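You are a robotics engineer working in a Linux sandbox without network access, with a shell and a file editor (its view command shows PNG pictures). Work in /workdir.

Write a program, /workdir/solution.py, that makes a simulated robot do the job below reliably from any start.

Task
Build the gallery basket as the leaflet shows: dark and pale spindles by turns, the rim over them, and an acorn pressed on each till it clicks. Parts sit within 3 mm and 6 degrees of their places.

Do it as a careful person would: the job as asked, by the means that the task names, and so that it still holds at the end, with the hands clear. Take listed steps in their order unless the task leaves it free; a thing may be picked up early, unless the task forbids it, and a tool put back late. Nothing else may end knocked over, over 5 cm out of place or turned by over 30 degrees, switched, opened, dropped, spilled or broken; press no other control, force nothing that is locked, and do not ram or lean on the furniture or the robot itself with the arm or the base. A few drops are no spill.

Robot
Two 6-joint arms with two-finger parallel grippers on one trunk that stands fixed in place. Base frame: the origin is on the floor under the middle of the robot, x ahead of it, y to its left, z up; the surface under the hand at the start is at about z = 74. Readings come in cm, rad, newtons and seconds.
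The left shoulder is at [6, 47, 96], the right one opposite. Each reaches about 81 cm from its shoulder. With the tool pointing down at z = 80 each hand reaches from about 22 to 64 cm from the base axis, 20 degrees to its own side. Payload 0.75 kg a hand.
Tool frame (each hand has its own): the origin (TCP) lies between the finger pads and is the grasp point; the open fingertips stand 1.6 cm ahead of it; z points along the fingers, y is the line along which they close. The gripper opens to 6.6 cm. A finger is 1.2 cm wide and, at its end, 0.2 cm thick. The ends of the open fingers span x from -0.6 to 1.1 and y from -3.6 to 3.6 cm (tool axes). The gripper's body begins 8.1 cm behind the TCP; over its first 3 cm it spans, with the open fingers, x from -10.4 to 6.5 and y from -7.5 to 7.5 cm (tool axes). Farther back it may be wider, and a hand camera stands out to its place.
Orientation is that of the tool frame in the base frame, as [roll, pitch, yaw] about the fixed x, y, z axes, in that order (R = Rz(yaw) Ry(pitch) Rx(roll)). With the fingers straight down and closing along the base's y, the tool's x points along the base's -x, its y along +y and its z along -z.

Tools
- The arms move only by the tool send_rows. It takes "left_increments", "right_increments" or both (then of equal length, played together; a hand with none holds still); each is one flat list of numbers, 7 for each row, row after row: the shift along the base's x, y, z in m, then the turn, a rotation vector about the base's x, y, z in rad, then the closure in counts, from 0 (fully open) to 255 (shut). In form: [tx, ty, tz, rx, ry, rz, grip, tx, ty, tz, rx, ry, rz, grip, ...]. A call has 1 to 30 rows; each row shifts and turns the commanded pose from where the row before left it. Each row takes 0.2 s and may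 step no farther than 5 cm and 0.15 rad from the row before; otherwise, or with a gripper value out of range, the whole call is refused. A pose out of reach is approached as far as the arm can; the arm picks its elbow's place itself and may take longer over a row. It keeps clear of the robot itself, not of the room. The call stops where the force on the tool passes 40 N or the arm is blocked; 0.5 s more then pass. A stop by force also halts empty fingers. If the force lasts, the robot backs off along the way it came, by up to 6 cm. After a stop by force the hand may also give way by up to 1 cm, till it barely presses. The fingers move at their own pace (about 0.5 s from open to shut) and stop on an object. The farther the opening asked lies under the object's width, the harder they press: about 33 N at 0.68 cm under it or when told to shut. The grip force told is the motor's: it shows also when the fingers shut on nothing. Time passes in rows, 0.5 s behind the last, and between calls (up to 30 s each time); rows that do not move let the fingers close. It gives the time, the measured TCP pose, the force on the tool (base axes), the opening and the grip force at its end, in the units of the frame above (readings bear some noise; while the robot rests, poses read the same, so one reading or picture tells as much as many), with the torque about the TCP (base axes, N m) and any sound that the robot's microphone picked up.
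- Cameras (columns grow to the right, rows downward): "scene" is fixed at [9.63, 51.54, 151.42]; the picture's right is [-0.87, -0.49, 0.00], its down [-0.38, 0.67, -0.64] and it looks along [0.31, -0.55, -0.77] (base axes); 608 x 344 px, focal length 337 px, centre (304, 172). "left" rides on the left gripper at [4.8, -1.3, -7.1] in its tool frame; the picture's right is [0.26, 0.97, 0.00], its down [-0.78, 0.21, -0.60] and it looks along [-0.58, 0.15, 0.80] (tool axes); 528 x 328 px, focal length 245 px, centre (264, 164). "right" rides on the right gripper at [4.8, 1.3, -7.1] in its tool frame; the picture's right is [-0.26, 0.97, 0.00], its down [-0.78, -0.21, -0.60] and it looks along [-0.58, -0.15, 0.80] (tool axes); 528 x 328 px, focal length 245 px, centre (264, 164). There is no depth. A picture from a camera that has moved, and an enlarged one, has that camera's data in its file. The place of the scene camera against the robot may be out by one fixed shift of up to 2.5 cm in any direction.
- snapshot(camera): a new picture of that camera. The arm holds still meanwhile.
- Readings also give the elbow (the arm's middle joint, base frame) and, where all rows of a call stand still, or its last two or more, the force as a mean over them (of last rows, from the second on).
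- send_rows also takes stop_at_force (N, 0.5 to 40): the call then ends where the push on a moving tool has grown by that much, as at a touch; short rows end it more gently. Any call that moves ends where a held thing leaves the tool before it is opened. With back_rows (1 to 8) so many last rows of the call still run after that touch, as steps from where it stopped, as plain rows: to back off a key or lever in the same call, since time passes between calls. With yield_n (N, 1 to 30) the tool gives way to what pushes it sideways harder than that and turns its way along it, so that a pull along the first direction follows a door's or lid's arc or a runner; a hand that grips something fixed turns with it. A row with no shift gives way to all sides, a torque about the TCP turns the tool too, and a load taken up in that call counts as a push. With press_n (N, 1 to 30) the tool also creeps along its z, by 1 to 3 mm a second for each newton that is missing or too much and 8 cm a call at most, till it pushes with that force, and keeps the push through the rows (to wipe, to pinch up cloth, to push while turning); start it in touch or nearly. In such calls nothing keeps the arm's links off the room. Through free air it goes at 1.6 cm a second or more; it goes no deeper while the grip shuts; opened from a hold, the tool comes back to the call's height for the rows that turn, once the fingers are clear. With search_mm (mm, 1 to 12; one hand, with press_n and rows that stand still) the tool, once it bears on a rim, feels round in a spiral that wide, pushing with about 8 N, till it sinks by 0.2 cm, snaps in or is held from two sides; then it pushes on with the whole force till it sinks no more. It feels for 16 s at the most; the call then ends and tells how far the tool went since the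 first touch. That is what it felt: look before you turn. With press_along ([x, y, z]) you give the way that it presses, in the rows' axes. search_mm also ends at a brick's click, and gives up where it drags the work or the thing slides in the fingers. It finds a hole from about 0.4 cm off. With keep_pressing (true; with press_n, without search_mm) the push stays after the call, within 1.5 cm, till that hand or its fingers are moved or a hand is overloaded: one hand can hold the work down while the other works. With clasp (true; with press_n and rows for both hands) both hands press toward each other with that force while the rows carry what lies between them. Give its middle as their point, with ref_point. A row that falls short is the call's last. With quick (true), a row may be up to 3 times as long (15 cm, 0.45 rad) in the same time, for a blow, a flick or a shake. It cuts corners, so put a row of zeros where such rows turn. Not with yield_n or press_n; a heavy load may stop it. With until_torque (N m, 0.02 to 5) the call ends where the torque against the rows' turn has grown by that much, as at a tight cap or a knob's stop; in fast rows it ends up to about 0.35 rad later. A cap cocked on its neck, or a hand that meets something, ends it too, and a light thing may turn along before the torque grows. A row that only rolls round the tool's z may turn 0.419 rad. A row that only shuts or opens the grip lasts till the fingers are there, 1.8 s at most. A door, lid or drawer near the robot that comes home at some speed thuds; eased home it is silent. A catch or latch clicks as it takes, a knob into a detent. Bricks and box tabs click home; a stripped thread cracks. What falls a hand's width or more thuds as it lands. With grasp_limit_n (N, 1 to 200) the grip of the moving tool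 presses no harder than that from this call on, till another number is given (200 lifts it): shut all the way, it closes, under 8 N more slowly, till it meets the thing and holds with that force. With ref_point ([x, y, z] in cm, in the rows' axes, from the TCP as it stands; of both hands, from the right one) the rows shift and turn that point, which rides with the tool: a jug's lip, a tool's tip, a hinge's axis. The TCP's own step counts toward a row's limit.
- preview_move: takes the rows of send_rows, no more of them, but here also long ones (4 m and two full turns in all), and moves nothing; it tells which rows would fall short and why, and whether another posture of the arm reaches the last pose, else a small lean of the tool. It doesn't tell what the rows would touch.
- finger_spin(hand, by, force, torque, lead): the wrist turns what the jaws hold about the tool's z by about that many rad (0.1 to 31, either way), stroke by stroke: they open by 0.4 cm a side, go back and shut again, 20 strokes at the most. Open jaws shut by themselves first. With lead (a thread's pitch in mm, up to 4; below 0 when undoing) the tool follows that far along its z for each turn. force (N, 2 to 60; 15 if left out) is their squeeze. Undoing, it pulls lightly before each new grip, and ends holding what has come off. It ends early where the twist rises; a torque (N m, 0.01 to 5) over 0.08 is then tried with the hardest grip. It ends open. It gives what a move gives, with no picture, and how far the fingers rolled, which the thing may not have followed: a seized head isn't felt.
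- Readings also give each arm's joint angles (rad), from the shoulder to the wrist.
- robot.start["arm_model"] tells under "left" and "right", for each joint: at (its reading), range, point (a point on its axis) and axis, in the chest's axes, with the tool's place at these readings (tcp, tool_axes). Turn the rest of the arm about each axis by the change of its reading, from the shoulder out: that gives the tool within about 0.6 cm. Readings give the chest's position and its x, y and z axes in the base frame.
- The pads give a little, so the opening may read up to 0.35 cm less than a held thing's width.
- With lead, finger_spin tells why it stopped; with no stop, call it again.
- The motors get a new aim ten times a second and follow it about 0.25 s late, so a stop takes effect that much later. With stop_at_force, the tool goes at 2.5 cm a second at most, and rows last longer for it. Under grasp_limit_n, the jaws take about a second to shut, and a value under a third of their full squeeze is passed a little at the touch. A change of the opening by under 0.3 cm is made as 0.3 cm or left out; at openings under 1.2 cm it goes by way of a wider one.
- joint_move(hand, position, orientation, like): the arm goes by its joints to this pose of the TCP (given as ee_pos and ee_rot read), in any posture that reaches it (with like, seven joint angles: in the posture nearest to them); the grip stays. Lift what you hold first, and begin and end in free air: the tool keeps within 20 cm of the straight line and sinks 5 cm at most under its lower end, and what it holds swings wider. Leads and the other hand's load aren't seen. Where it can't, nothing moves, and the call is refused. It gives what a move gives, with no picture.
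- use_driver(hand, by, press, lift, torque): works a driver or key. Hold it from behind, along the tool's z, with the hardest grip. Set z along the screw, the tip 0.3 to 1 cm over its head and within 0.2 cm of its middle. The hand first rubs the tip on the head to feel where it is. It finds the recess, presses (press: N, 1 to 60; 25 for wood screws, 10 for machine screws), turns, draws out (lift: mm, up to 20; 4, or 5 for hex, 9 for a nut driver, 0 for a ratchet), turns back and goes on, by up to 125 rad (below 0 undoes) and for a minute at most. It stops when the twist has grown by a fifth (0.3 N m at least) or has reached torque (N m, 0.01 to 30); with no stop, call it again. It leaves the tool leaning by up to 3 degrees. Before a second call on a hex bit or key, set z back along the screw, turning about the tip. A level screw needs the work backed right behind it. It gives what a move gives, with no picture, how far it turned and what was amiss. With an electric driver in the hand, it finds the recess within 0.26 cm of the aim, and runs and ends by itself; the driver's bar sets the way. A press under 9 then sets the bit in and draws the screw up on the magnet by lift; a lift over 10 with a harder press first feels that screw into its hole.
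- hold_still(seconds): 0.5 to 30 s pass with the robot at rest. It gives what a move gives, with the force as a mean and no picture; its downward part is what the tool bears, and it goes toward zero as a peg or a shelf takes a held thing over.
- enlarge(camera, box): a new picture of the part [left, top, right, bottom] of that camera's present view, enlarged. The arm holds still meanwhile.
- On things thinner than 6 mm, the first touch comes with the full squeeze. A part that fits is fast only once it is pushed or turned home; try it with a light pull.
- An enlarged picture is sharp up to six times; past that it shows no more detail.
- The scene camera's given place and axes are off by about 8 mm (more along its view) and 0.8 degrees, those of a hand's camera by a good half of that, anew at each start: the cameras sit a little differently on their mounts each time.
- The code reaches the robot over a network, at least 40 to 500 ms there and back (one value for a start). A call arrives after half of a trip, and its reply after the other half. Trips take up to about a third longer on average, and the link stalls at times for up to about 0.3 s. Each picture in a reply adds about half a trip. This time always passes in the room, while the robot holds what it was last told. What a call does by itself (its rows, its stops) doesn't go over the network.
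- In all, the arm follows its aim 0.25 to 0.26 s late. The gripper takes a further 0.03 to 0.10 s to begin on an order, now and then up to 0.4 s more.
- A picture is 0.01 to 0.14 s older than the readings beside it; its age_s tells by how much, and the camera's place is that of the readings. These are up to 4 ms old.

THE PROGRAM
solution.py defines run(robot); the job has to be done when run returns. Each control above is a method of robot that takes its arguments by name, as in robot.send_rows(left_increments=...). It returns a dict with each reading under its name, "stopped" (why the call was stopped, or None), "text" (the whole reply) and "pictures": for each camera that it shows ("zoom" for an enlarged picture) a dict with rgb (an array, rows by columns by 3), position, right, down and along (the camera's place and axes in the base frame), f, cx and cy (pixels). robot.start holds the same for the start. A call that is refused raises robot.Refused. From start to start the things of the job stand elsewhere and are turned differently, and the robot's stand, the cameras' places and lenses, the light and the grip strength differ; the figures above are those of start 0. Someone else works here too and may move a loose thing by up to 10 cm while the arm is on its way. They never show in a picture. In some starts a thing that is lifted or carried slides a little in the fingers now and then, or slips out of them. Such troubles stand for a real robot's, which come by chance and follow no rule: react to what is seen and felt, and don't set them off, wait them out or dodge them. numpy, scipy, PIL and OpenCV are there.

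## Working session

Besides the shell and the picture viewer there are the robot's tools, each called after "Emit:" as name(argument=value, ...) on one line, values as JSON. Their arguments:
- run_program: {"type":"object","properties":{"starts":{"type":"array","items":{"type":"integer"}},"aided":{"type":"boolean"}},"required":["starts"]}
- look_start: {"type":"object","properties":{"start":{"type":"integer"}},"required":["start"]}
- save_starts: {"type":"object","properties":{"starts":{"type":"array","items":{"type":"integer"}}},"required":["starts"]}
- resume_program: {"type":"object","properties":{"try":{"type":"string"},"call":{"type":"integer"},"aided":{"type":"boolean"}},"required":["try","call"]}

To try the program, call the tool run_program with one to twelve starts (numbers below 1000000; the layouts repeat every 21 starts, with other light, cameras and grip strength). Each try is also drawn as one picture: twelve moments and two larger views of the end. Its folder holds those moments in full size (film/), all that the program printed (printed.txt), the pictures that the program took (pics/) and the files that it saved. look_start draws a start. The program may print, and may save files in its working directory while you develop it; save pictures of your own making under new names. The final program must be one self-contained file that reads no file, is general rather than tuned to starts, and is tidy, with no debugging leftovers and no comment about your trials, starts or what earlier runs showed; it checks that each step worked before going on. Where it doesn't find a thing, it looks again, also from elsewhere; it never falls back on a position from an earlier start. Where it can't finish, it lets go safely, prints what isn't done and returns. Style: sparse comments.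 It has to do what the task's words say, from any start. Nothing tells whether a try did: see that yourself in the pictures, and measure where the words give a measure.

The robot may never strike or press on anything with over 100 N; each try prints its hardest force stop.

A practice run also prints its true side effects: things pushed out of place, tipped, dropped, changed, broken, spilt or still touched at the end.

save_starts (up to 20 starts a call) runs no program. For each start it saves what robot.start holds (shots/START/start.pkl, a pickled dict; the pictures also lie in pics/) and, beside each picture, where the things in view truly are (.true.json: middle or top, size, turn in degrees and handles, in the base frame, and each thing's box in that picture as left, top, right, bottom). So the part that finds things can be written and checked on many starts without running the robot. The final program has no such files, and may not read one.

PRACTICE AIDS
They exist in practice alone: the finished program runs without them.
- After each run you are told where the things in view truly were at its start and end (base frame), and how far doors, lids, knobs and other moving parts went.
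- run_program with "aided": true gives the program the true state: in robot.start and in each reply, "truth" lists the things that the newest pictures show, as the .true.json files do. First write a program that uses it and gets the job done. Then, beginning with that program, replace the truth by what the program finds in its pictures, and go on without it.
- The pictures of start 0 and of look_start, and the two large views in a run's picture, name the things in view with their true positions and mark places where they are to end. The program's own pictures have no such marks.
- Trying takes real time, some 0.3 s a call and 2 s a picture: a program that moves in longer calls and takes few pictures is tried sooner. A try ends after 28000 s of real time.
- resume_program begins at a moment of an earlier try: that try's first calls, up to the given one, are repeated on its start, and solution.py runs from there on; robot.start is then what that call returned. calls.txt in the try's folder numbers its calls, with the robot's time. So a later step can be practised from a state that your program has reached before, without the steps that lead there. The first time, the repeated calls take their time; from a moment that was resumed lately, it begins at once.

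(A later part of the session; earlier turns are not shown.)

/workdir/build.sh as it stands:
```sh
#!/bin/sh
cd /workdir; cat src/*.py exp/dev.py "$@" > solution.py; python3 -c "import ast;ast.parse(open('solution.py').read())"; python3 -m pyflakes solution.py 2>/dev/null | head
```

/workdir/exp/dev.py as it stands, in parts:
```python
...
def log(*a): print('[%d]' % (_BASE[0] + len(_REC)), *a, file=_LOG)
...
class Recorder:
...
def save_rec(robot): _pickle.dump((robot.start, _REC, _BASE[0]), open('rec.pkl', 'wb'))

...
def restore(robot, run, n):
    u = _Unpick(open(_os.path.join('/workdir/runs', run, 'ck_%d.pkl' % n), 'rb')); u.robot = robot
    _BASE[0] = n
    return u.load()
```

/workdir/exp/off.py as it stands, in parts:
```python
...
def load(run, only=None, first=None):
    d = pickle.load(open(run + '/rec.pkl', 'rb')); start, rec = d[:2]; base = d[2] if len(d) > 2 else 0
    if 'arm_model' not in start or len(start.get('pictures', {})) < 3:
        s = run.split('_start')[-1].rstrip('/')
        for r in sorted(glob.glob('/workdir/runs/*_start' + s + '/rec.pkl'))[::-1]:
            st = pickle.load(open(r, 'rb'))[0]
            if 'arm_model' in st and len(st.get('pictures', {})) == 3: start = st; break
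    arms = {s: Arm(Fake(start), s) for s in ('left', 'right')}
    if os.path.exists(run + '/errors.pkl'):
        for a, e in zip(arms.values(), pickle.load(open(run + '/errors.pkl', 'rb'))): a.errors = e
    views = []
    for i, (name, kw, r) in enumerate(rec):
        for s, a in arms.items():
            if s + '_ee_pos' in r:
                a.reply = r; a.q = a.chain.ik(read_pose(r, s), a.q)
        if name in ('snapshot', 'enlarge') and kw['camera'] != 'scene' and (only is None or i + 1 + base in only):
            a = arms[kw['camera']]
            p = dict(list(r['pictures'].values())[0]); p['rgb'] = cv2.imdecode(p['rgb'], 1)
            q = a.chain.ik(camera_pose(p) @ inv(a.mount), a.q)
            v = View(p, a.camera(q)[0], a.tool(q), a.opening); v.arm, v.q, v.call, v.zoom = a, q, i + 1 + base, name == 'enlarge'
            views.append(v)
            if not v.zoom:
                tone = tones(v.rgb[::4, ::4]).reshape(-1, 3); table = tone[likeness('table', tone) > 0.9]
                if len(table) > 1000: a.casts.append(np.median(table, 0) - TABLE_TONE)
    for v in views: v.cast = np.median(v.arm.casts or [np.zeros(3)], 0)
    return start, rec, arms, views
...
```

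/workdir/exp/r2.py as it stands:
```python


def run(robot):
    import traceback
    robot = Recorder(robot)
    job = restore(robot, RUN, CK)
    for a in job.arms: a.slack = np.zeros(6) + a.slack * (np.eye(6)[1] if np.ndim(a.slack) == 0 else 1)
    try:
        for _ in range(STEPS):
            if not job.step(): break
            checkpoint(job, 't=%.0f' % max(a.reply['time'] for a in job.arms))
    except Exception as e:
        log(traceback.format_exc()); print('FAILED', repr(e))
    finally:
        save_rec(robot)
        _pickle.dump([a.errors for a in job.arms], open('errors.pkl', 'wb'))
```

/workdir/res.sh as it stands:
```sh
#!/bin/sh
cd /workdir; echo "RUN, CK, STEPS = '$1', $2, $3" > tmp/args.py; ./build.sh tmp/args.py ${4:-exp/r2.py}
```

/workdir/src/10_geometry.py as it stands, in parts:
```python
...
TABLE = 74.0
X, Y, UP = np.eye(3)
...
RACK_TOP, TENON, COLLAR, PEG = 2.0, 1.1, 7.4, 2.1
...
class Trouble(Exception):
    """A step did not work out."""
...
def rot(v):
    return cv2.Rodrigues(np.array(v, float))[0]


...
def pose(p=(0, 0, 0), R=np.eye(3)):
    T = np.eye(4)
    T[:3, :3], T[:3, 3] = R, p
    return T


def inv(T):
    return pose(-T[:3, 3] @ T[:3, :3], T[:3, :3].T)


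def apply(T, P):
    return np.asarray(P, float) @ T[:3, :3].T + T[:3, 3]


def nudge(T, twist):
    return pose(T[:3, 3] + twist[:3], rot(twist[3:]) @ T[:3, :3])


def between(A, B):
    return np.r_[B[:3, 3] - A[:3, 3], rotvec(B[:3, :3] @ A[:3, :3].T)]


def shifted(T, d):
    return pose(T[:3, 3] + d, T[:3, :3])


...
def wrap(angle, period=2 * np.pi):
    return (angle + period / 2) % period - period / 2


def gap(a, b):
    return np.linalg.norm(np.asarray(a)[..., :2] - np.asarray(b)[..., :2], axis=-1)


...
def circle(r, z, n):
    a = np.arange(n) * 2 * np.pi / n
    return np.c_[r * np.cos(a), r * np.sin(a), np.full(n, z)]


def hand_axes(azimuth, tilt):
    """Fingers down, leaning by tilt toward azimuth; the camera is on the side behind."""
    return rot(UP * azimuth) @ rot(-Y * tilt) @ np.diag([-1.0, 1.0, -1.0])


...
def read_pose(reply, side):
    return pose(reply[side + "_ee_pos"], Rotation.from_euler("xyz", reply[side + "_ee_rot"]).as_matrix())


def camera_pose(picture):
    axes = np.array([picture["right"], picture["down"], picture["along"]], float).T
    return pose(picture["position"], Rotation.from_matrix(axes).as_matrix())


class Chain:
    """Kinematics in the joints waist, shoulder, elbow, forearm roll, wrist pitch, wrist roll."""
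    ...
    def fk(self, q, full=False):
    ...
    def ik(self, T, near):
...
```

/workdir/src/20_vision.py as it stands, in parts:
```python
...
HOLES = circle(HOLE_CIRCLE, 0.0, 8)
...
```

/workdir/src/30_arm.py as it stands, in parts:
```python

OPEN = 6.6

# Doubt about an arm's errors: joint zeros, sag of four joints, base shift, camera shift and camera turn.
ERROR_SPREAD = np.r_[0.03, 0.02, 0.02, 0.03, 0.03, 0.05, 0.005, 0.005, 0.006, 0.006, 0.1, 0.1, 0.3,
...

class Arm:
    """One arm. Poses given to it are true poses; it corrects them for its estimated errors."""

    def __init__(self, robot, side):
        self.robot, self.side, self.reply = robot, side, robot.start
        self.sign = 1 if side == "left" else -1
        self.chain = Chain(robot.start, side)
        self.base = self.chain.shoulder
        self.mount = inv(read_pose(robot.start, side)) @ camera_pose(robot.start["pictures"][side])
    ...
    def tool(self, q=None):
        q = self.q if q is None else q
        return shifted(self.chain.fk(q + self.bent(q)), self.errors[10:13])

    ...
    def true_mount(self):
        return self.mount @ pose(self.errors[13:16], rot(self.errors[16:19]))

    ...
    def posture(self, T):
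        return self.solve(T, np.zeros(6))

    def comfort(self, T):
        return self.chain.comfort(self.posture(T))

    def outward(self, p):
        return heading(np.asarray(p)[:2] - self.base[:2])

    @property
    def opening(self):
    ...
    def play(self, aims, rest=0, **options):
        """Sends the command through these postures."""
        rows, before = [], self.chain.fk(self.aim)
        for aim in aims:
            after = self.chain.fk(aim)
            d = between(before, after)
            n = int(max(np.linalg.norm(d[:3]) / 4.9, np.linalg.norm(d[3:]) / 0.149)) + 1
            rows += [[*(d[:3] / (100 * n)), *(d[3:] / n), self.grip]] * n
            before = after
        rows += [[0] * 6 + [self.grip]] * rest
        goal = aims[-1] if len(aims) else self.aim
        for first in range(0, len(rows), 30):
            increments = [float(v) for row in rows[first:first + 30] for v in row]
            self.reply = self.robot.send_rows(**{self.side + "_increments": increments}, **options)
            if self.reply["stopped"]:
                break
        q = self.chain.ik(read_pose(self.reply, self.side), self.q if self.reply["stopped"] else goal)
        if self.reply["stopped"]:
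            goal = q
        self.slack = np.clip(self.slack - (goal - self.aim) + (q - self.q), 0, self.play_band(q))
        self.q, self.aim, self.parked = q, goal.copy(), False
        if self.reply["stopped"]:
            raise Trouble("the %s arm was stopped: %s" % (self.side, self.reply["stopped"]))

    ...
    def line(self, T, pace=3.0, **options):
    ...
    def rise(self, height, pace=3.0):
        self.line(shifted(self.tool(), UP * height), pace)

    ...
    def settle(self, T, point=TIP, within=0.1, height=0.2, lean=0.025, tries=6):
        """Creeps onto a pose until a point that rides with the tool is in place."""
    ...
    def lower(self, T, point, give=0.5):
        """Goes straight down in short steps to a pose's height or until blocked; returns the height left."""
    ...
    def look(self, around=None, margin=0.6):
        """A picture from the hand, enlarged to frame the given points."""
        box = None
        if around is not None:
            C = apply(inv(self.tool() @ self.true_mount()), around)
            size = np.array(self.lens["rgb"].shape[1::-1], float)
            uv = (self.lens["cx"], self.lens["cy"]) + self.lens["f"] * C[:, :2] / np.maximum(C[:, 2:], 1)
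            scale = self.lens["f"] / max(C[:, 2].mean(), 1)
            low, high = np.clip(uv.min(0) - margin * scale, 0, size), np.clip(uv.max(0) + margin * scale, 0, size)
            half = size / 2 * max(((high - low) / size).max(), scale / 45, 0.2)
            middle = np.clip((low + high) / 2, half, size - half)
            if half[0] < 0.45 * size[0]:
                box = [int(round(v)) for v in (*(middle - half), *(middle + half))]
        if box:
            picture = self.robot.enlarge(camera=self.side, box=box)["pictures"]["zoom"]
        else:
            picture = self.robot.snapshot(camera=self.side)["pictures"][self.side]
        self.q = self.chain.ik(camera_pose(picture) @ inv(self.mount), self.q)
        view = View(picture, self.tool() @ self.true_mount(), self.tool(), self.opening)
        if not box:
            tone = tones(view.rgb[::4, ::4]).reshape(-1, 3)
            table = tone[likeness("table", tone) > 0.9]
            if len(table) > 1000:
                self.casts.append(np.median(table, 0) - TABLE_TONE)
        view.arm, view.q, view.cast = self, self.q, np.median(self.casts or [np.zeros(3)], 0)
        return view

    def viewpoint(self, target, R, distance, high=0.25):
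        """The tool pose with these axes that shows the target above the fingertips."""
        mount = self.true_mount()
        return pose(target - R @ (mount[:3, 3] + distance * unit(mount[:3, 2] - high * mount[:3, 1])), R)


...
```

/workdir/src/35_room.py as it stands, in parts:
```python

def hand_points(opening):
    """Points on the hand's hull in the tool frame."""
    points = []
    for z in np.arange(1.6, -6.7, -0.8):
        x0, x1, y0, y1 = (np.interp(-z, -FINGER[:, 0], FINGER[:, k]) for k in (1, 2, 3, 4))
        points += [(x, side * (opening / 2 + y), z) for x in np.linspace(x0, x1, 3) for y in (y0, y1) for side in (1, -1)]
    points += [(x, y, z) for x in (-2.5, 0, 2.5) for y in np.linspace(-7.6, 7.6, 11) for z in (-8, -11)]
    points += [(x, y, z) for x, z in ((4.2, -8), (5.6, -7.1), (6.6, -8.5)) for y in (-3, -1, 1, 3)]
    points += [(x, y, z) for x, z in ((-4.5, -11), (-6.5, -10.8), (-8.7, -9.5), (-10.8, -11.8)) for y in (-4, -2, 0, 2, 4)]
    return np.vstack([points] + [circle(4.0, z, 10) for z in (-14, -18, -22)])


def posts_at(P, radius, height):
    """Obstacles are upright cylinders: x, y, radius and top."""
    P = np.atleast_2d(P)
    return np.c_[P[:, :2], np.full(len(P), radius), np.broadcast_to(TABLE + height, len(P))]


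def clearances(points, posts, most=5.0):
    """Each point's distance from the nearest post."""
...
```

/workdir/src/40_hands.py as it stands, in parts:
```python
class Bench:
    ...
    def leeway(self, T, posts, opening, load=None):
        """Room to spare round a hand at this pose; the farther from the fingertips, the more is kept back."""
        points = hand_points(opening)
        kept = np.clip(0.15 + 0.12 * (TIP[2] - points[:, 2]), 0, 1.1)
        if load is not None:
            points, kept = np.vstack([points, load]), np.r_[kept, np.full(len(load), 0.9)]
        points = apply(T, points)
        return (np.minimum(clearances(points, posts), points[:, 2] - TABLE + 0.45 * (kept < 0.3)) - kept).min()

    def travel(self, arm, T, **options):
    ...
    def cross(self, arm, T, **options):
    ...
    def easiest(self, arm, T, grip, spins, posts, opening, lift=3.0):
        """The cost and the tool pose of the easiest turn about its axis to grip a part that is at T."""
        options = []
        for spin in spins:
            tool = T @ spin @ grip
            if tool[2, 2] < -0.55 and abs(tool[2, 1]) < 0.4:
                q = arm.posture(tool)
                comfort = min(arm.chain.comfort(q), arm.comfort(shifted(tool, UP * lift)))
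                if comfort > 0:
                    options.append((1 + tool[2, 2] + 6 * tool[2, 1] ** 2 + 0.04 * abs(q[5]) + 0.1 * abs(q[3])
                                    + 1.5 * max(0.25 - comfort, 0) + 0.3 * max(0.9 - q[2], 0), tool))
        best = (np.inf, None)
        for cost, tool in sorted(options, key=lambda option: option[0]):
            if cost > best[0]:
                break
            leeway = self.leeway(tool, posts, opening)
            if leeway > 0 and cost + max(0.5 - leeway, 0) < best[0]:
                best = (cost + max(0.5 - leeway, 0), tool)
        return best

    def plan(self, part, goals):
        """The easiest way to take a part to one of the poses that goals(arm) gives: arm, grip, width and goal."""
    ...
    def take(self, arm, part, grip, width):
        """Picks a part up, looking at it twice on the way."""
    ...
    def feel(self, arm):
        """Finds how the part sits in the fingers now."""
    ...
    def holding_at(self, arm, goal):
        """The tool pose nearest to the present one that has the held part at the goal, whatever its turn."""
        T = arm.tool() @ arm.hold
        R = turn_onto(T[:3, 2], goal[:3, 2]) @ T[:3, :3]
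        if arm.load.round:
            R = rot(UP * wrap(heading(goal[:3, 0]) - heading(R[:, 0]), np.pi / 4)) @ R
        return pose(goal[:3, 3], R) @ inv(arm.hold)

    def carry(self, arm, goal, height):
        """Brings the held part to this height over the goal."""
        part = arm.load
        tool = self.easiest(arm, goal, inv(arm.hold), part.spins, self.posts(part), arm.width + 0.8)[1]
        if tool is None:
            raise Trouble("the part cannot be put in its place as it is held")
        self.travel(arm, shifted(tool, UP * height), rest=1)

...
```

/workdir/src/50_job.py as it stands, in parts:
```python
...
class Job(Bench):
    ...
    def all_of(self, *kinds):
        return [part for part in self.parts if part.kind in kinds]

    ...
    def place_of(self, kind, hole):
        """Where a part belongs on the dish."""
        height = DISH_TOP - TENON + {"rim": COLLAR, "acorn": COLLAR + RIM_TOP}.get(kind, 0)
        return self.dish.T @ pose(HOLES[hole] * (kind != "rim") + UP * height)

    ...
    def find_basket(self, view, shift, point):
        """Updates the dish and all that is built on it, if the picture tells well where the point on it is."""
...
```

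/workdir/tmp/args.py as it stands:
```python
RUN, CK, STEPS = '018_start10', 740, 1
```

```bash
cd /workdir; python3 - <<'E'
import re
def sub(f,a,b,n=1):
    s=open(f).read(); assert a in s,(f,a); open(f,'w').write(s.replace(a,b,n))
sub('src/30_arm.py','''OPEN = 6.6
''','''OPEN = 6.6
PLATFORM_FRONT, PLATFORM_TOP = 17.0, 83.0
''')
sub('src/30_arm.py','''    def comfort(self, T):
        return self.chain.comfort(self.posture(T))
''','''    def comfort(self, T):
        """Positive where a pose is within easy reach and off the robot's platform."""
        q = self.posture(T)
        hull = apply(self.chain.fk(q), OPEN_HAND)
        off = np.maximum(hull[:, 0] - PLATFORM_FRONT, hull[:, 2] - PLATFORM_TOP).min()
        return min(self.chain.comfort(q), 0.12 * (off - 1.3))
''')
sub('src/30_arm.py','''            if self.reply["stopped"]:
                break
        q = self.chain.ik(read_pose(self.reply, self.side), self.q if self.reply["stopped"] else goal)
        if self.reply["stopped"]:
            goal = q
''','''            short = any("out of reach" in key for key in self.reply)
            if self.reply["stopped"] or short:
                break
        q = self.chain.ik(read_pose(self.reply, self.side), self.q if self.reply["stopped"] else goal)
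        if self.reply["stopped"] or short:
            goal = q + (self.aim - self.q) * short
''')
sub('src/30_arm.py','''        if self.reply["stopped"]:
            raise Trouble("the %s arm was stopped: %s" % (self.side, self.reply["stopped"]))
''','''        if self.reply["stopped"] or short:
            raise Trouble("the %s arm did not get through: %s" % (self.side, self.reply["stopped"] or "out of reach"))
''')
s=open('src/35_room.py').read()
a=s.index('def hand_points'); b=s.index('def posts_at')
hp=s[a:b]; open('src/35_room.py','w').write(s[:a]+s[b:])
sub('src/30_arm.py','class Arm:',hp+'OPEN_HAND = hand_points(OPEN)\n\n\nclass Arm:')
sub('src/40_hands.py','''                q = arm.posture(tool)
                comfort = min(arm.chain.comfort(q), arm.comfort(shifted(tool, UP * lift)))
''','''                q, comfort = arm.posture(tool), min(arm.comfort(tool), arm.comfort(shifted(tool, UP * lift)))
''')
sub('src/40_hands.py','''        return (np.minimum(clearances(points, posts), points[:, 2] - TABLE + 0.45 * (kept < 0.3)) - kept).min()
''','''        platform = np.maximum(points[:, 0] - PLATFORM_FRONT, points[:, 2] - PLATFORM_TOP)
        return (np.min([clearances(points, posts), platform, points[:, 2] - TABLE + 0.45 * (kept < 0.3)], 0) - kept).min()
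''')
E
ls runs/023_start4/ck*; grep -n checkpoint runs/023_start4/log.txt | head -5
cat > exp/s1.py <<'E'


def run(robot):
    import traceback
    robot = Recorder(robot)
    job = restore(robot, RUN, CK)
    self = job
    def side(tag, goal):
        v = other.look(goal[:3, 3] + UP * 1.3 + circle(0.9, 0, 8), 0.3)
        log('side', tag)
    try:
        arm, other = job.right, job.left
        hole = gap(apply(job.dish.T, HOLES), job.left.base).argmin()
        hole = gap(apply(job.dish.T, HOLES), (32.3, 5)).argmin()
        spindle = job.all_of('dark')[0]
        arm, grip, width, goal = job.plan(spindle, lambda a: [job.place_of('dark', hole)])
        job.take(arm, spindle, grip, width)
        job.carry(arm, goal, TENON + 2.5)
        R = hand_axes(other.outward(goal[:3, 3]), 0.55)
        T = other.viewpoint(goal[:3, 3] + UP * 1.2, R, 19, 0.3)
        log('other', T[:3, 3], other.comfort(T), (T @ other.true_mount())[:3, 3])
        job.cross(other, shifted(T, UP * 8)); other.line(T); other.parked = True
        for k, off in enumerate([(0, 0), (0, 0), (-0.1, 0), (0, 0.1), (0.1, 0), (0, -0.1), (-0.1, 0.1), (-0.1, -0.1)]):
            job.find_basket(arm.look(), 1.0, goal[:3, 3]); goal = job.place_of('dark', hole)
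            job.feel(arm)
            T, foot = shifted(job.holding_at(arm, goal), (*off, 0)), arm.hold[:3, 3]
            arm.line(shifted(T, UP * (TENON + 0.9)), 0.7)
            arm.settle(shifted(T, UP * (TENON + 0.3)), foot, within=0.06)
            arm.look()
            log('  hover', off, apply(arm.tool(), foot) - goal[:3, 3] - UP * TENON)
            side('hover', goal)
            left = arm.lower(shifted(T, UP * (TENON - 0.7)), foot)
            side('low', goal)
            log('  entered' if left < 0.25 else '  missed')
            arm.rise(2.0, 0.7)
    except Exception as e:
        log(traceback.format_exc()); print('FAILED', repr(e))
    finally:
        save_rec(robot)
        _pickle.dump([a.errors for a in job.arms], open('errors.pkl', 'wb'))
E
```

```text
runs/023_start4/ck_109.pkl
runs/023_start4/ck_158.pkl
runs/023_start4/ck_300.pkl
runs/023_start4/ck_333.pkl
runs/023_start4/ck_371.pkl
runs/023_start4/ck_423.pkl
runs/023_start4/ck_490.pkl
runs/023_start4/ck_520.pkl
runs/023_start4/ck_548.pkl
runs/023_start4/ck_578.pkl
runs/023_start4/ck_61.pkl
runs/023_start4/ck_611.pkl
runs/023_start4/ck_637.pkl
runs/023_start4/ck_85.pkl
4:[61] checkpoint 61 begun
22:[85] checkpoint 85 t=160
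40:[109] checkpoint 109 t=199
56:[158] checkpoint 158 t=304
177:[300] checkpoint 300 t=464
```

```bash
cd /workdir; ./res.sh 023_start4 158 1 exp/s1.py
```

```text
(no output)
```

Emit:
resume_program(try="023_start4", call=158)

```text
start 4: the program ran to its end; ended at 432 s after 133 calls; force stops 0; side effects: basket spindle is still touched; picture: runs/025_start4/film.png
truly, at the start (base frame, cm): basket dish middle [49.0, 6.5, 74.9], turned -90.0 degrees; walnut spindle middle [60.7, -7.1, 79.6], turned 87.0 degrees; maple spindle middle [57.1, 35.9, 79.6], turned 114.0 degrees; walnut spindle middle [60.4, -12.1, 79.6], turned 87.0 degrees; maple spindle middle [59.1, 31.3, 79.6], turned 114.0 degrees; walnut spindle middle [60.2, -17.1, 79.6], turned 87.0 degrees; maple spindle middle [61.1, 26.7, 79.6], turned 114.0 degrees; walnut spindle middle [59.9, -22.1, 79.6], turned 87.0 degrees; maple spindle middle [63.1, 22.1, 79.6], turned 114.0 degrees; basket rim middle [41.3, 33.4, 74.6], turned 106.0 degrees; acorn finial middle [73.0, -24.0, 74.9], turned -78.0 degrees; acorn finial middle [64.2, 8.9, 74.9], turned 175.0 degrees; acorn finial middle [32.1, 14.6, 74.9], turned -136.0 degrees; acorn finial middle [45.2, 18.8, 74.9], turned 145.0 degrees; acorn finial middle [27.2, 14.6, 74.9], turned -171.0 degrees; acorn finial middle [35.5, -1.7, 74.9], turned -21.0 degrees
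truly, at the end (base frame, cm): basket dish middle [37.3, -1.0, 74.9], turned -91.0 degrees; walnut spindle middle [60.7, -7.0, 79.6], turned 88.0 degrees; maple spindle middle [57.1, 35.9, 79.6], turned 114.0 degrees; walnut spindle middle [60.5, -12.0, 79.6], turned 88.0 degrees; maple spindle middle [59.1, 31.3, 79.6], turned 114.0 degrees; walnut spindle middle [60.3, -17.0, 79.6], turned 88.0 degrees; maple spindle middle [61.1, 26.7, 79.6], turned 114.0 degrees; walnut spindle middle [32.1, 4.5, 81.3], turned 133.0 degrees; maple spindle middle [63.1, 22.1, 79.6], turned 114.0 degrees; basket rim middle [41.3, 33.4, 74.6], turned 106.0 degrees; acorn finial middle [73.0, -24.0, 74.9], turned -78.0 degrees; acorn finial middle [64.2, 8.9, 74.9], turned 175.0 degrees; acorn finial middle [32.1, 14.6, 74.9], turned -136.0 degrees; acorn finial middle [45.2, 18.8, 74.9], turned 145.0 degrees; acorn finial middle [27.2, 14.6, 74.9], turned -171.0 degrees; acorn finial middle [35.7, -20.0, 75.2], turned 100.0 degrees
```

```bash
cd /workdir; grep -v settle runs/025_start4/log.txt | cut -c1-130; C=$(grep 'side' runs/025_start4/log.txt | sed 's/^\[\([0-9]*\)\].*/\1/' | tr '\n' ',' | sed 's/,$//'); echo $C; cat exp/show.py | head -20; python3 exp/show.py 4 0.7 025s4:$C
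```

```text
[158] plan dark [ 60.  -21.5  74.9] [0. 0. 1.] cost 0.10 ('right', array([ 0.19,  0.07, -0.98]), array([32.29,  4.97, 74.7 ]))
[161]   refit dark [ 0.16 -0.29  0.03  0.    0.01 -0.  ] share 0.81 n 169
[164]   refit dark [ 0.03 -0.04  0.   -0.   -0.    0.  ] share 0.72 n 154
[168]   at grip [ 0.06  0.02  0.14  0.   -0.   -0.  ]
[169]   gripped 0.67 [ 0.14  0.03 -0.01  0.   -0.01 -0.  ]
[173] other [27.69 11.24 84.47] 0.022519300238526857 [23.02 16.46 87.86]
[176]   basket [-0.   -0.08  0.02 -0.   -0.    0.  ] share 0.85 n 182 doubt 0.051
[177]   in hand [ 0.17  0.17 -0.18 -0.    0.01  0.  ] shares [0.86] 202
[185]   hover (0, 0) [ 0.28 -0.03  0.39]
[186] side hover
[187]    lower [-0.01  0.07  0.74] lag 0.10 F [ -4.9 -10.6   2.5]
[188]    lower [0.03 0.18 0.74] lag 0.55 F [-1.4 -2.4  7.2]
[190] side low
[190]   missed
[192]   basket [-0.01  0.01  0.01 -0.   -0.    0.  ] share 0.81 n 154 doubt 0.057
[193]   in hand [ 0.14 -0.01 -0.09  0.    0.01  0.  ] shares [0.83] 187
[200]   hover (0, 0) [0.2  0.01 0.4 ]
[201] side hover
[202]    lower [-0.22 -0.09  0.66] lag 0.01 F [ 6.1 12.9 -0.5]
[203]    lower [-0.28 -0.14  0.45] lag 0.25 F [ 5.  10.3 -0.2]
[204]    lower [-0.39 -0.32 -0.21] lag 0.04 F [ 4.2 11.2 -0.2]
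[205] side low
[205]   entered
[207]   basket [-0.01 -0.13  0.01  0.   -0.    0.01] share 0.85 n 173 doubt 0.052
[208]   in hand [-0.37  0.04  0.1  -0.01 -0.04  0.  ] shares [0.85] 179
[216]   hover (-0.1, 0) [ 0.19 -0.06  0.28]
[217] side hover
[218]    lower [ 0.05 -0.06  0.75] lag 0.22 F [ 0.  -1.3  7.3]
[219]    lower [0.12 0.06 0.66] lag 0.58 F [ 4.3  7.5 13.5]
[221] side low
[221]   missed
[223]   basket [ 0.   -0.04  0.02  0.    0.   -0.  ] share 0.83 n 138 doubt 0.104
[224]   in hand [-0.21 -0.03 -0.06  0.   -0.02 -0.  ] shares [0.71 0.71 0.71 0.71 0.7  0.46 0.35 0.16 0.37] 153
[228]   hover (0, 0.1) [0.21 0.04 0.21]
[229] side hover
[230]    lower [0.06 0.13 0.8 ] lag 0.34 F [0.5 1.2 7.8]
[231]    lower [0.17 0.3  0.76] lag 0.75 F [ 1.3  0.8 11.7]
[233] side low
[233]   missed
[235]   basket [ 0.01 -0.02  0.02  0.   -0.    0.  ] share 0.83 n 142 doubt 0.050
[236]   in hand [ 0.31  0.   -0.15  0.    0.03 -0.  ] shares [0.57 0.58 0.68 0.58 0.68 0.59 0.41 0.22 0.22] 159
[242]   hover (0.1, 0) [ 0.27 -0.04  0.24]
[243] side hover
[244]    lower [-0.03  0.08  0.81] lag 0.31 F [ 6.6 11.2  1.5]
[245]    lower [0.02 0.22 0.81] lag 0.76 F [ 5.3 10.2  4.1]
[247] side low
[247]   missed
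[249]   basket [ 0.01  0.02 -0.01 -0.   -0.   -0.  ] share 0.86 n 172 doubt 0.052
[250]   in hand [ 0.18 -0.03  0.    0.    0.03 -0.  ] shares [0.84] 188
[256]   hover (0, -0.1) [ 0.2  -0.12  0.11]
[257] side hover
[258]    lower [0.13 0.23 0.81] lag 0.44 F [-2.   0.7  7.6]
[259]    lower [0.22 0.46 0.75] lag 0.83 F [-2.9 -2.7 10.3]
[261] side low
[261]   missed
[263]   basket [-0.02 -0.06  0.06  0.   -0.    0.01] share 0.81 n 142 doubt 0.073
[264]   in hand [ 0.83  0.08 -0.28 -0.01  0.11  0.  ] shares [0.76] 184
[269]   hover (-0.1, 0.1) [0.09 0.08 0.42]
[270] side hover
[271]    lower [-0.03 -0.06  0.76] lag 0.09 F [ 4.4 10.7  0.2]
[272]    lower [-0.06 -0.04  0.65] lag 0.43 F [3.7 9.2 2.4]
[273]    lower [-0.14 -0.17  0.05] lag 0.28 F [ 3.6  8.7 -0.6]
[275] side low
[275]   entered
[277]   basket [ 0.   -0.06 -0.01 -0.   -0.    0.  ] share 0.85 n 162 doubt 0.074
[278]   in hand [ 0.01 -0.04  0.02  0.01  0.   -0.  ] shares [0.82] 186
[285]   hover (-0.1, -0.1) [ 0.17 -0.12  0.21]
[286] side hover
[287]    lower [0.11 0.2  0.81] lag 0.35 F [1.7 3.1 7.1]
[288]    lower [0.25 0.42 0.78] lag 0.77 F [ 2.6  6.1 10.9]
[290] side low
[290]   missed
186,190,201,205,217,221,229,233,243,247,257,261,270,275,286,290
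# usage: show.py cols scale RUN:calls|regex[:lo:hi] ...
import pickle, sys, re, cv2, numpy as np
cols, scale = int(sys.argv[1]), float(sys.argv[2]); ims = []
for spec in sys.argv[3:]:
    run, pat, *rng = spec.split(':'); run = '/workdir/runs/' + run.replace('s', '_start') if run[0].isdigit() else run
    lo, hi = map(int, rng) if rng else (0, 10**9)
    d = pickle.load(open(run + '/rec.pkl', 'rb')); rec = d[1]; base = d[2]
    if re.fullmatch(r'[\d,]+', pat): calls = [int(c) for c in pat.split(',')]
    elif pat == 'all': calls = [i + 1 + base for i, r in enumerate(rec) if r[2]['pictures']]
    else: calls = [int(m) for m in re.findall(r'\[(\d+)\] +(?:' + pat + ')', open(run + '/log.txt').read())]
    for c in sorted(set(calls)):
        if not lo <= c <= hi: continue
        i = c - base - 1
        while not rec[i][2]['pictures']: i -= 1
        im = cv2.imdecode(list(rec[i][2]['pictures'].values())[0]['rgb'], 1)[..., ::-1]
        im = cv2.resize(im, (int(528 * scale), int(328 * scale)), interpolation=cv2.INTER_AREA)
        cv2.putText(im, '%s %d %s' % (run.split('start')[-1], i + 1 + base, rec[i][1].get('camera', '')[:1]), (2, 12), 0, 0.45, (0, 255, 255)); ims.append(im)
ims = ims[:40]
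ims += [np.zeros_like(ims[0])] * (-len(ims) % cols)
cv2.imwrite('/workdir/tmp/a.png', np.vstack([np.hstack(ims[k:k + cols]) for k in range(0, len(ims), cols)]))
```

View /workdir/tmp/a.png

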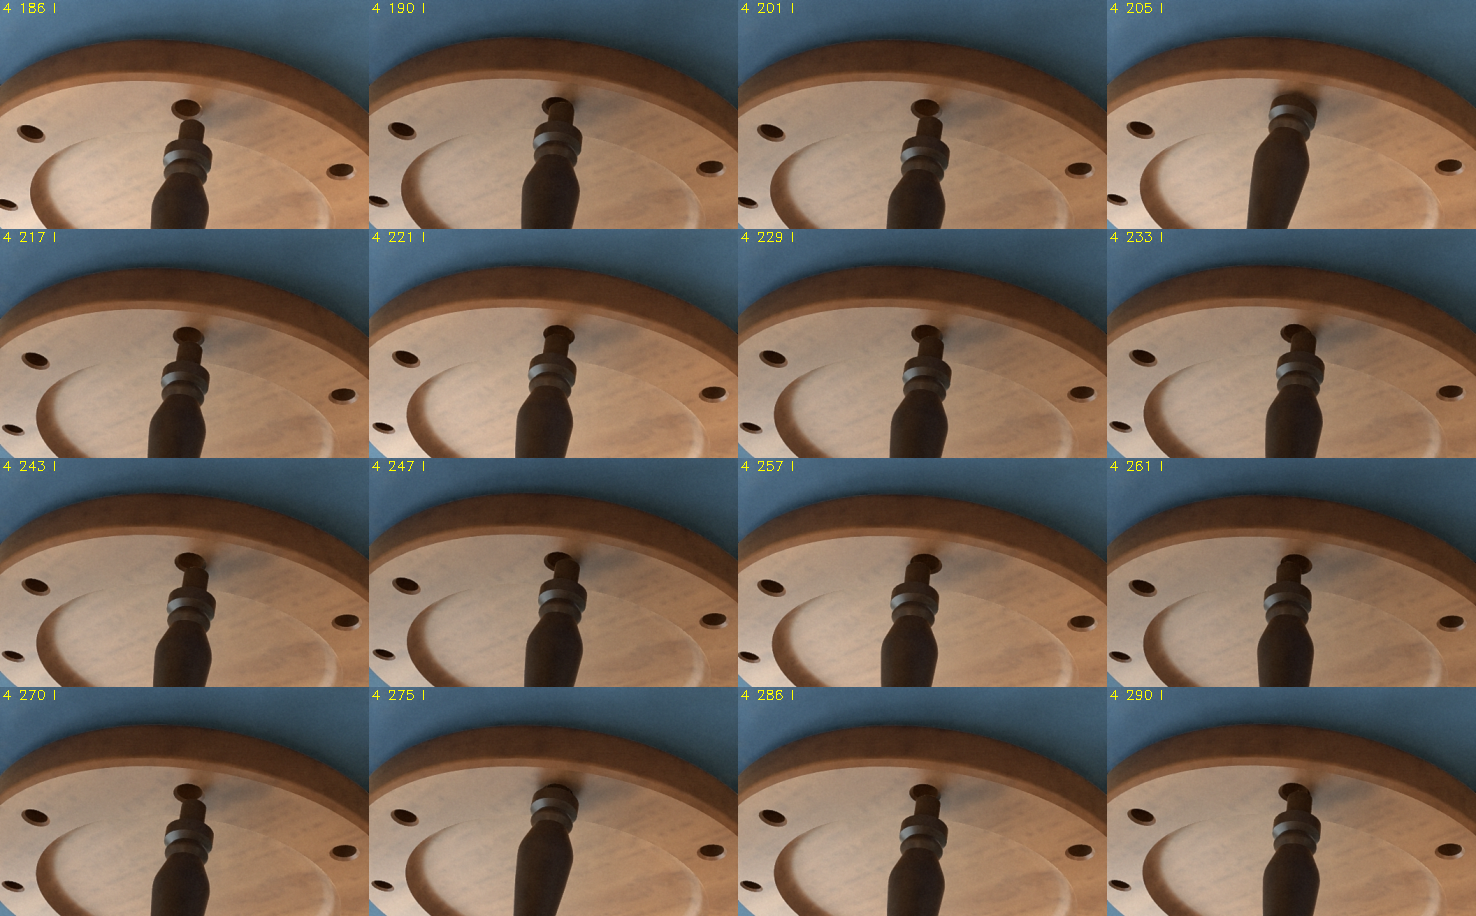

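```bash
cd /workdir; cat > tmp/b3.py <<'E'
exec(open('/workdir/exp/off.py').read())
np.set_printoptions(precision=3)
for run in sys.argv[1:]:
    start,rec,base=pickle.load(open(run+'/rec.pkl','rb'))
    m0={s:inv(read_pose(start,s))@camera_pose(start['pictures'][s]) for s in ('left','right')}
    for s in m0: print(s,m0[s][:3,3],start['pictures'][s]['position'],start['pictures'][s]['along'])
    last=None; n=0
    for i,(name,kw,r) in enumerate(rec[:330]):
        if 'left_ee_pos' in r: last=r
        elif r['pictures']:
            s=kw['camera']; p=list(r['pictures'].values())[0]
            m=inv(read_pose(last,s))@camera_pose(p)
            n+=1
            if n%2: print(i+1,s,name,between(m0[s],m),last[s+'_ee_rot'],last[s+'_grip_width'])
E
python3 tmp/b3.py runs/023_start4
```

```text
left [ 4.78  -1.312 -7.214] [ 33.39  25.78 106.39] [ 0.571  0.158 -0.805]
right [ 4.73   1.43  -7.124] [ 31.37 -66.26 107.74] [ 0.553 -0.134 -0.822]
5 left snapshot [ 0.006 -0.028 -0.012 -0.001 -0.    -0.001] [-3.134, -0.293, 2.951] 6.59
9 left snapshot [-0.011  0.023  0.006  0.    -0.001 -0.   ] [-3.114, -0.004, 2.742] 6.59
13 left snapshot [ 0.003  0.018 -0.016  0.     0.001 -0.   ] [-3.109, -0.297, 2.283] 6.59
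17 left snapshot [-0.044  0.014  0.015 -0.001  0.     0.   ] [-3.118, 0.085, 2.337] 6.59
22 right snapshot [ 0.    -0.051 -0.039  0.003 -0.001  0.   ] [3.14, -0.311, -2.981] 6.59
26 right snapshot [-0.064 -0.108 -0.034  0.001  0.001 -0.001] [3.142, -0.19, -2.536] 6.59
30 right snapshot [-0.093 -0.181 -0.022  0.004  0.001 -0.001] [3.129, -0.108, -2.072] 6.59
34 right enlarge [ 0.051 -0.03   0.059  0.001  0.004  0.001] [2.775, 0.016, 2.508] 6.59
38 right enlarge [-0.084 -0.131  0.067  0.002  0.     0.001] [3.136, 0.45, -2.267] 6.59
42 right enlarge [ 0.044 -0.313  0.06   0.004  0.002 -0.001] [-2.847, 0.073, -0.757] 6.59
46 right enlarge [-0.073 -0.153  0.051  0.002 -0.     0.002] [-3.138, 0.222, -2.272] 6.59
51 left enlarge [-0.043  0.004  0.025  0.001 -0.001  0.   ] [-3.114, 0.309, 3.072] 6.59
55 left enlarge [-0.071  0.057  0.034 -0.     0.002  0.   ] [-3.116, 0.304, 1.714] 6.59
59 left enlarge [ 0.141  0.003  0.041  0.004 -0.001  0.001] [-2.894, -0.414, -1.325] 6.59
64 right enlarge [-0.076 -0.134 -0.046  0.003  0.001 -0.001] [3.122, -0.323, -2.416] 6.59
71 right enlarge [-0.042 -0.28   0.113  0.002  0.    -0.001] [3.11, 0.909, -1.545] 4.88
88 right enlarge [-0.06  -0.149 -0.027  0.003 -0.     0.   ] [3.122, -0.262, -2.14] 6.59
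94 right enlarge [ 0.079  0.002  0.003 -0.     0.002 -0.002] [-3.131, -0.714, 2.747] 4.88
112 left enlarge [-0.125  0.001  0.006  0.    -0.003 -0.001] [-3.121, -0.123, 2.384] 6.59
132 left enlarge [-0.051  0.003  0.045 -0.001 -0.001  0.001] [-3.126, 0.3, 2.831] 6.59
136 left enlarge [-0.051  0.065  0.025  0.001  0.002 -0.   ] [-3.112, 0.305, 1.469] 6.59
140 left enlarge [0.104 0.016 0.013 0.003 0.002 0.   ] [-2.896, -0.415, -1.562] 6.59
146 right enlarge [ 0.07   0.027 -0.008 -0.     0.002  0.   ] [-3.091, -0.017, 2.609] 6.59
150 right enlarge [-0.058 -0.082  0.077  0.002 -0.     0.   ] [3.135, 0.435, -2.197] 6.59
154 right enlarge [ 0.066 -0.306 -0.028  0.004  0.002 -0.001] [3.086, 0.047, -0.686] 6.59
158 right enlarge [-0.073 -0.11   0.08   0.003  0.002  0.001] [-3.124, -0.189, -2.204] 6.59
164 right enlarge [-0.08  -0.066  0.034  0.    -0.001 -0.   ] [3.116, 0.174, -2.821] 3.77
178 right enlarge [-0.042 -0.164  0.13   0.003  0.001  0.   ] [3.119, 0.195, -2.148] 0.67
199 right enlarge [-0.123 -0.161 -0.025  0.002 -0.    -0.001] [3.128, 0.213, -2.149] 0.67
220 right snapshot [-0.095 -0.156  0.022  0.003  0.001 -0.   ] [3.12, -0.009, -2.185] 0.67
239 right snapshot [-0.111 -0.159  0.029  0.003  0.    -0.   ] [3.126, 0.366, -2.147] 0.67
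247 right enlarge [-0.094 -0.147  0.063  0.002  0.001 -0.   ] [3.133, 0.384, -2.143] 0.67
271 right snapshot [-0.096 -0.127  0.062  0.003  0.001 -0.001] [3.117, 0.134, -2.194] 0.67
305 right enlarge [-0.078 -0.062  0.057  0.001  0.001  0.   ] [3.112, 0.386, -2.648] 3.77
318 right snapshot [-0.031 -0.163  0.147  0.     0.001 -0.001] [3.123, 0.401, -2.149] 0.67
322 right enlarge [-0.076 -0.178  0.041  0.002 -0.001 -0.   ] [3.119, 0.398, -2.15] 0.67
```

```bash
cd /workdir; cat > tmp/b4.py <<'E'
exec(open('/workdir/exp/off.py').read())
from scipy.optimize import least_squares
np.set_printoptions(precision=3)
for run in sys.argv[1:]:
    start,rec,base=pickle.load(open(run+'/rec.pkl','rb'))
    for side in ('left','right'):
        m0=inv(read_pose(start,side))@camera_pose(start['pictures'][side])
        ch=Chain(start,side)
        D=[];last=None
        for i,(name,kw,r) in enumerate(rec):
            if 'left_ee_pos' in r: last=r; lk=kw
            elif r['pictures'] and kw['camera']==side:
                rows=np.array(lk.get(side+'_increments',[0]*7)).reshape(-1,7)
                D.append((i+1,read_pose(last,side),camera_pose(list(r['pictures'].values())[0]),np.array(last[side+'_joint angles']),int(not rows[-1,:6].any())))
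        def res(x,full=False):
            out=np.array([between(nudge(T,x[:6])@m0@pose(x[6:9],rot(x[9:12])),C) for i,T,C,j,_ in D])
            return out if full else (out*(1,1,1,20,20,20)).ravel()
        s=least_squares(res,np.zeros(12),loss='soft_l1',f_scale=0.03)
        r=res(s.x,True)
        print(run,side,'bias',s.x[:6],'mount',s.x[6:],(m0@pose(s.x[6:9]))[:3,3]); rest=np.array([d[4] for d in D])>0
        print('   rms rest',r[rest].std(0),np.abs(r[rest]).max(0),'\n   other',r[~rest].std(0),np.abs(r[~rest]).max(0))
        # joints vs reading
        e=np.array([ch.ik(T,j[[0,1,3,4,5,6]])-j[[0,1,3,4,5,6]] for i,T,C,j,_ in D]); print('   q(read)-j',wrap(e).mean(0),wrap(e).std(0))
        e=np.array([ch.ik(nudge(T,s.x[:6]),j[[0,1,3,4,5,6]])-j[[0,1,3,4,5,6]] for i,T,C,j,_ in D]); print('   q(unbiased)-j',wrap(e).mean(0),wrap(e).std(0))
E
python3 tmp/b4.py runs/023_start4 runs/023_start10
```

```text
runs/023_start4 left bias [ 0.042 -0.048  0.105  0.001 -0.001  0.001] mount [ 0.045 -0.078  0.079  0.001 -0.001 -0.   ] [ 4.807 -1.273 -7.104]
   rms rest [0.022 0.02  0.025 0.001 0.001 0.001] [0.065 0.079 0.068 0.003 0.002 0.001] 
   other [0.021 0.023 0.025 0.    0.001 0.   ] [0.035 0.053 0.056 0.001 0.002 0.001]
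   q(read)-j [-1.514  0.196 -0.195 -0.037 -0.001 -0.082] [0.644 0.001 0.002 0.304 0.001 1.208]
   q(unbiased)-j [-1.515  0.197 -0.202 -0.035  0.004 -0.085] [0.643 0.002 0.004 0.303 0.003 1.208]
runs/023_start4 right bias [ 0.091  0.133  0.041  0.001 -0.001  0.001] mount [-0.159 -0.044  0.012  0.002 -0.003 -0.001] [ 4.798  1.283 -7.088]
   rms rest [0.019 0.021 0.042 0.001 0.001 0.001] [0.067 0.068 0.147 0.004 0.004 0.002] 
   other [0.02  0.016 0.034 0.001 0.001 0.001] [0.039 0.048 0.07  0.002 0.002 0.002]
   q(read)-j [ 0.     0.196 -0.196 -0.    -0.     0.001] [0.001 0.001 0.002 0.001 0.001 0.002]
   q(unbiased)-j [ 0.     0.201 -0.207  0.     0.004  0.   ] [0.001 0.003 0.006 0.001 0.003 0.003]
runs/023_start10 left bias [ 0.061 -0.004  0.114 -0.    -0.001  0.   ] mount [ 0.013 -0.111  0.073  0.001 -0.001  0.001] [ 4.731 -1.255 -6.981]
   rms rest [0.019 0.016 0.031 0.001 0.001 0.001] [0.046 0.036 0.119 0.001 0.003 0.002] 
   other [0.016 0.017 0.066 0.002 0.001 0.001] [0.03  0.024 0.169 0.004 0.003 0.001]
   q(read)-j [-1.497  0.196 -0.196  0.163 -0.043  0.023] [0.576 0.001 0.002 0.274 0.209 1.188]
   q(unbiased)-j [-1.497  0.196 -0.201  0.164 -0.04   0.024] [0.576 0.002 0.003 0.275 0.21  1.188]
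runs/023_start10 right bias [-0.051  0.131  0.013 -0.001 -0.002 -0.001] mount [-0.088  0.07   0.058  0.001  0.001  0.   ] [ 4.8    1.267 -7.113]
   rms rest [0.019 0.022 0.028 0.001 0.001 0.001] [0.044 0.055 0.093 0.004 0.003 0.005] 
   other [0.025 0.026 0.033 0.001 0.001 0.001] [0.048 0.052 0.058 0.003 0.002 0.002]
   q(read)-j [ 0.     0.195 -0.196 -0.    -0.001  0.001] [0.001 0.001 0.002 0.002 0.002 0.003]
   q(unbiased)-j [ 0.003  0.198 -0.2   -0.003  0.001  0.006] [0.001 0.002 0.004 0.003 0.003 0.004]
```

```bash
cd /workdir; python3 - <<'E'
def sub(f,a,b,n=1):
    s=open(f).read(); assert a in s,(f,a); open(f,'w').write(s.replace(a,b,n))
sub('src/30_arm.py','''        self.q = self.chain.ik(camera_pose(picture) @ inv(self.mount), self.q)
''','')
sub('exp/off.py','q = a.chain.ik(camera_pose(p) @ inv(a.mount), a.q)','q = a.q')
E
cat > tmp/ed.py <<'E'
def sub(f,a,b,n=1):
    f='/workdir/src/'+f if '/' not in f else f
    s=open(f).read(); assert a in s,(f,a); open(f,'w').write(s.replace(a,b,n))
def swap(f,a,b,new):
    """replace from the start of a up to the start of b"""
    f='/workdir/src/'+f
    s=open(f).read(); i=s.index(a); j=s.index(b,i+1) if b else len(s); open(f,'w').write(s[:i]+new+s[j:])
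E
grep -v settle runs/023_start10/log.txt | tail -32 | cut -c1-150 | head -16; grep checkpoint runs/023_start10/log.txt | tail -1; grep -v settle runs/023_start4/log.txt | sed -n '/plan rim/,/checkpoint/p' | cut -c1-150
```

```text
[512]   hover [0.01 0.03 0.31]
[513]    lower [-0.02  0.08  0.49] lag 0.00 F [ 12.3 -13.2  -0.5]
[514]    lower [-0.13  0.16 -0.14] lag 0.00 F [ 12.7 -14.8  -2.2]
[514]   entered 2
[515]    lower [-0.16  0.23 -0.02] lag 0.08 F [ 11.7 -12.1   0.2]
[515]   seated -0.024900665011131196
[517] checkpoint 517 t=726
[517] plan rim [43.89 35.9  74.  ] [0. 0. 1.] cost 0.07 ('left', array([ 0.,  0., -1.]), array([41.31,  1.01, 82.16]))
[522]   refit rim [-0.04  0.04  0.07  0.   -0.    0.  ] share 0.93 n 427
[527]   refit rim [-0.03  0.04 -0.02  0.    0.    0.  ] share 0.91 n 338
[530]   at grip [-0.11  0.05  0.    0.    0.    0.  ]
[531]   gripped 2.36 [-0.14  0.07 -0.05  0.    0.   -0.01]
[533]   in hand [ 0.16 -0.05 -0.01  0.    0.   -0.01] shares [0.89] 229
[537]   basket [-0.11  0.09 -0.05 -0.   -0.    0.01] share 0.63 n 232 doubt 0.030
[538]   in hand [ 0.01 -0.    0.01  0.    0.   -0.  ] shares [0.36 0.36 0.34 0.34 0.33 0.32 0.09 0.04 0.05] 93
[538] Traceback (most recent call last):
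[517] checkpoint 517 t=726
[578] plan rim [41.42 33.57 74.  ] [0. 0. 1.] cost 0.02 ('left', array([ 0.,  0., -1.]), array([37.69, -0.83, 82.16]))
[583]   refit rim [-0.04  0.08 -0.01 -0.    0.   -0.  ] share 0.98 n 315
[585]   refit rim [ 0.   -0.    0.01 -0.   -0.    0.  ] share 0.97 n 324
[588]   at grip [-0.04  0.04  0.11  0.    0.    0.  ]
[589]   gripped 2.37 [-0.06  0.08  0.01  0.   -0.    0.  ]
[591]   in hand [ 0.09  0.04  0.01  0.01 -0.01  0.01] shares [0.9] 146
[595]   basket [-0.02  0.02  0.05  0.   -0.   -0.01] share 0.34 n 61 doubt 0.052
[599]   basket [-0.   -0.01  0.04 -0.   -0.   -0.  ] share 0.60 n 163 doubt 0.023
[603]   in hand [ 0.01 -0.   -0.01  0.    0.    0.  ] shares [0.69 0.69 0.68 0.68 0.68 0.68 0.62 0.26 0.35] 110
[605]   hover [0.06 0.   0.46]
[606]    lower [0.02 0.06 0.62] lag 0.00 F [ 1.4 -2.   1.6]
[607]    lower [-0.06  0.13 -0.17] lag 0.00 F [ 1.1 -2.5  3.2]
[607]   entered 0
[608]    lower [-0.1   0.2   0.51] lag 0.00 F [ 2.3 -2.4  3.3]
[609]    lower [-0.17  0.3  -0.12] lag 0.00 F [-2.8  3.3  4. ]
[609]   seated -0.12340553959191425
[611] checkpoint 611 t=865
```

```bash
cd /workdir; python3 exp/show.py 3 0.95 023s10:533,537,538 023s4:591,595,603
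```

```text
(no output)
```

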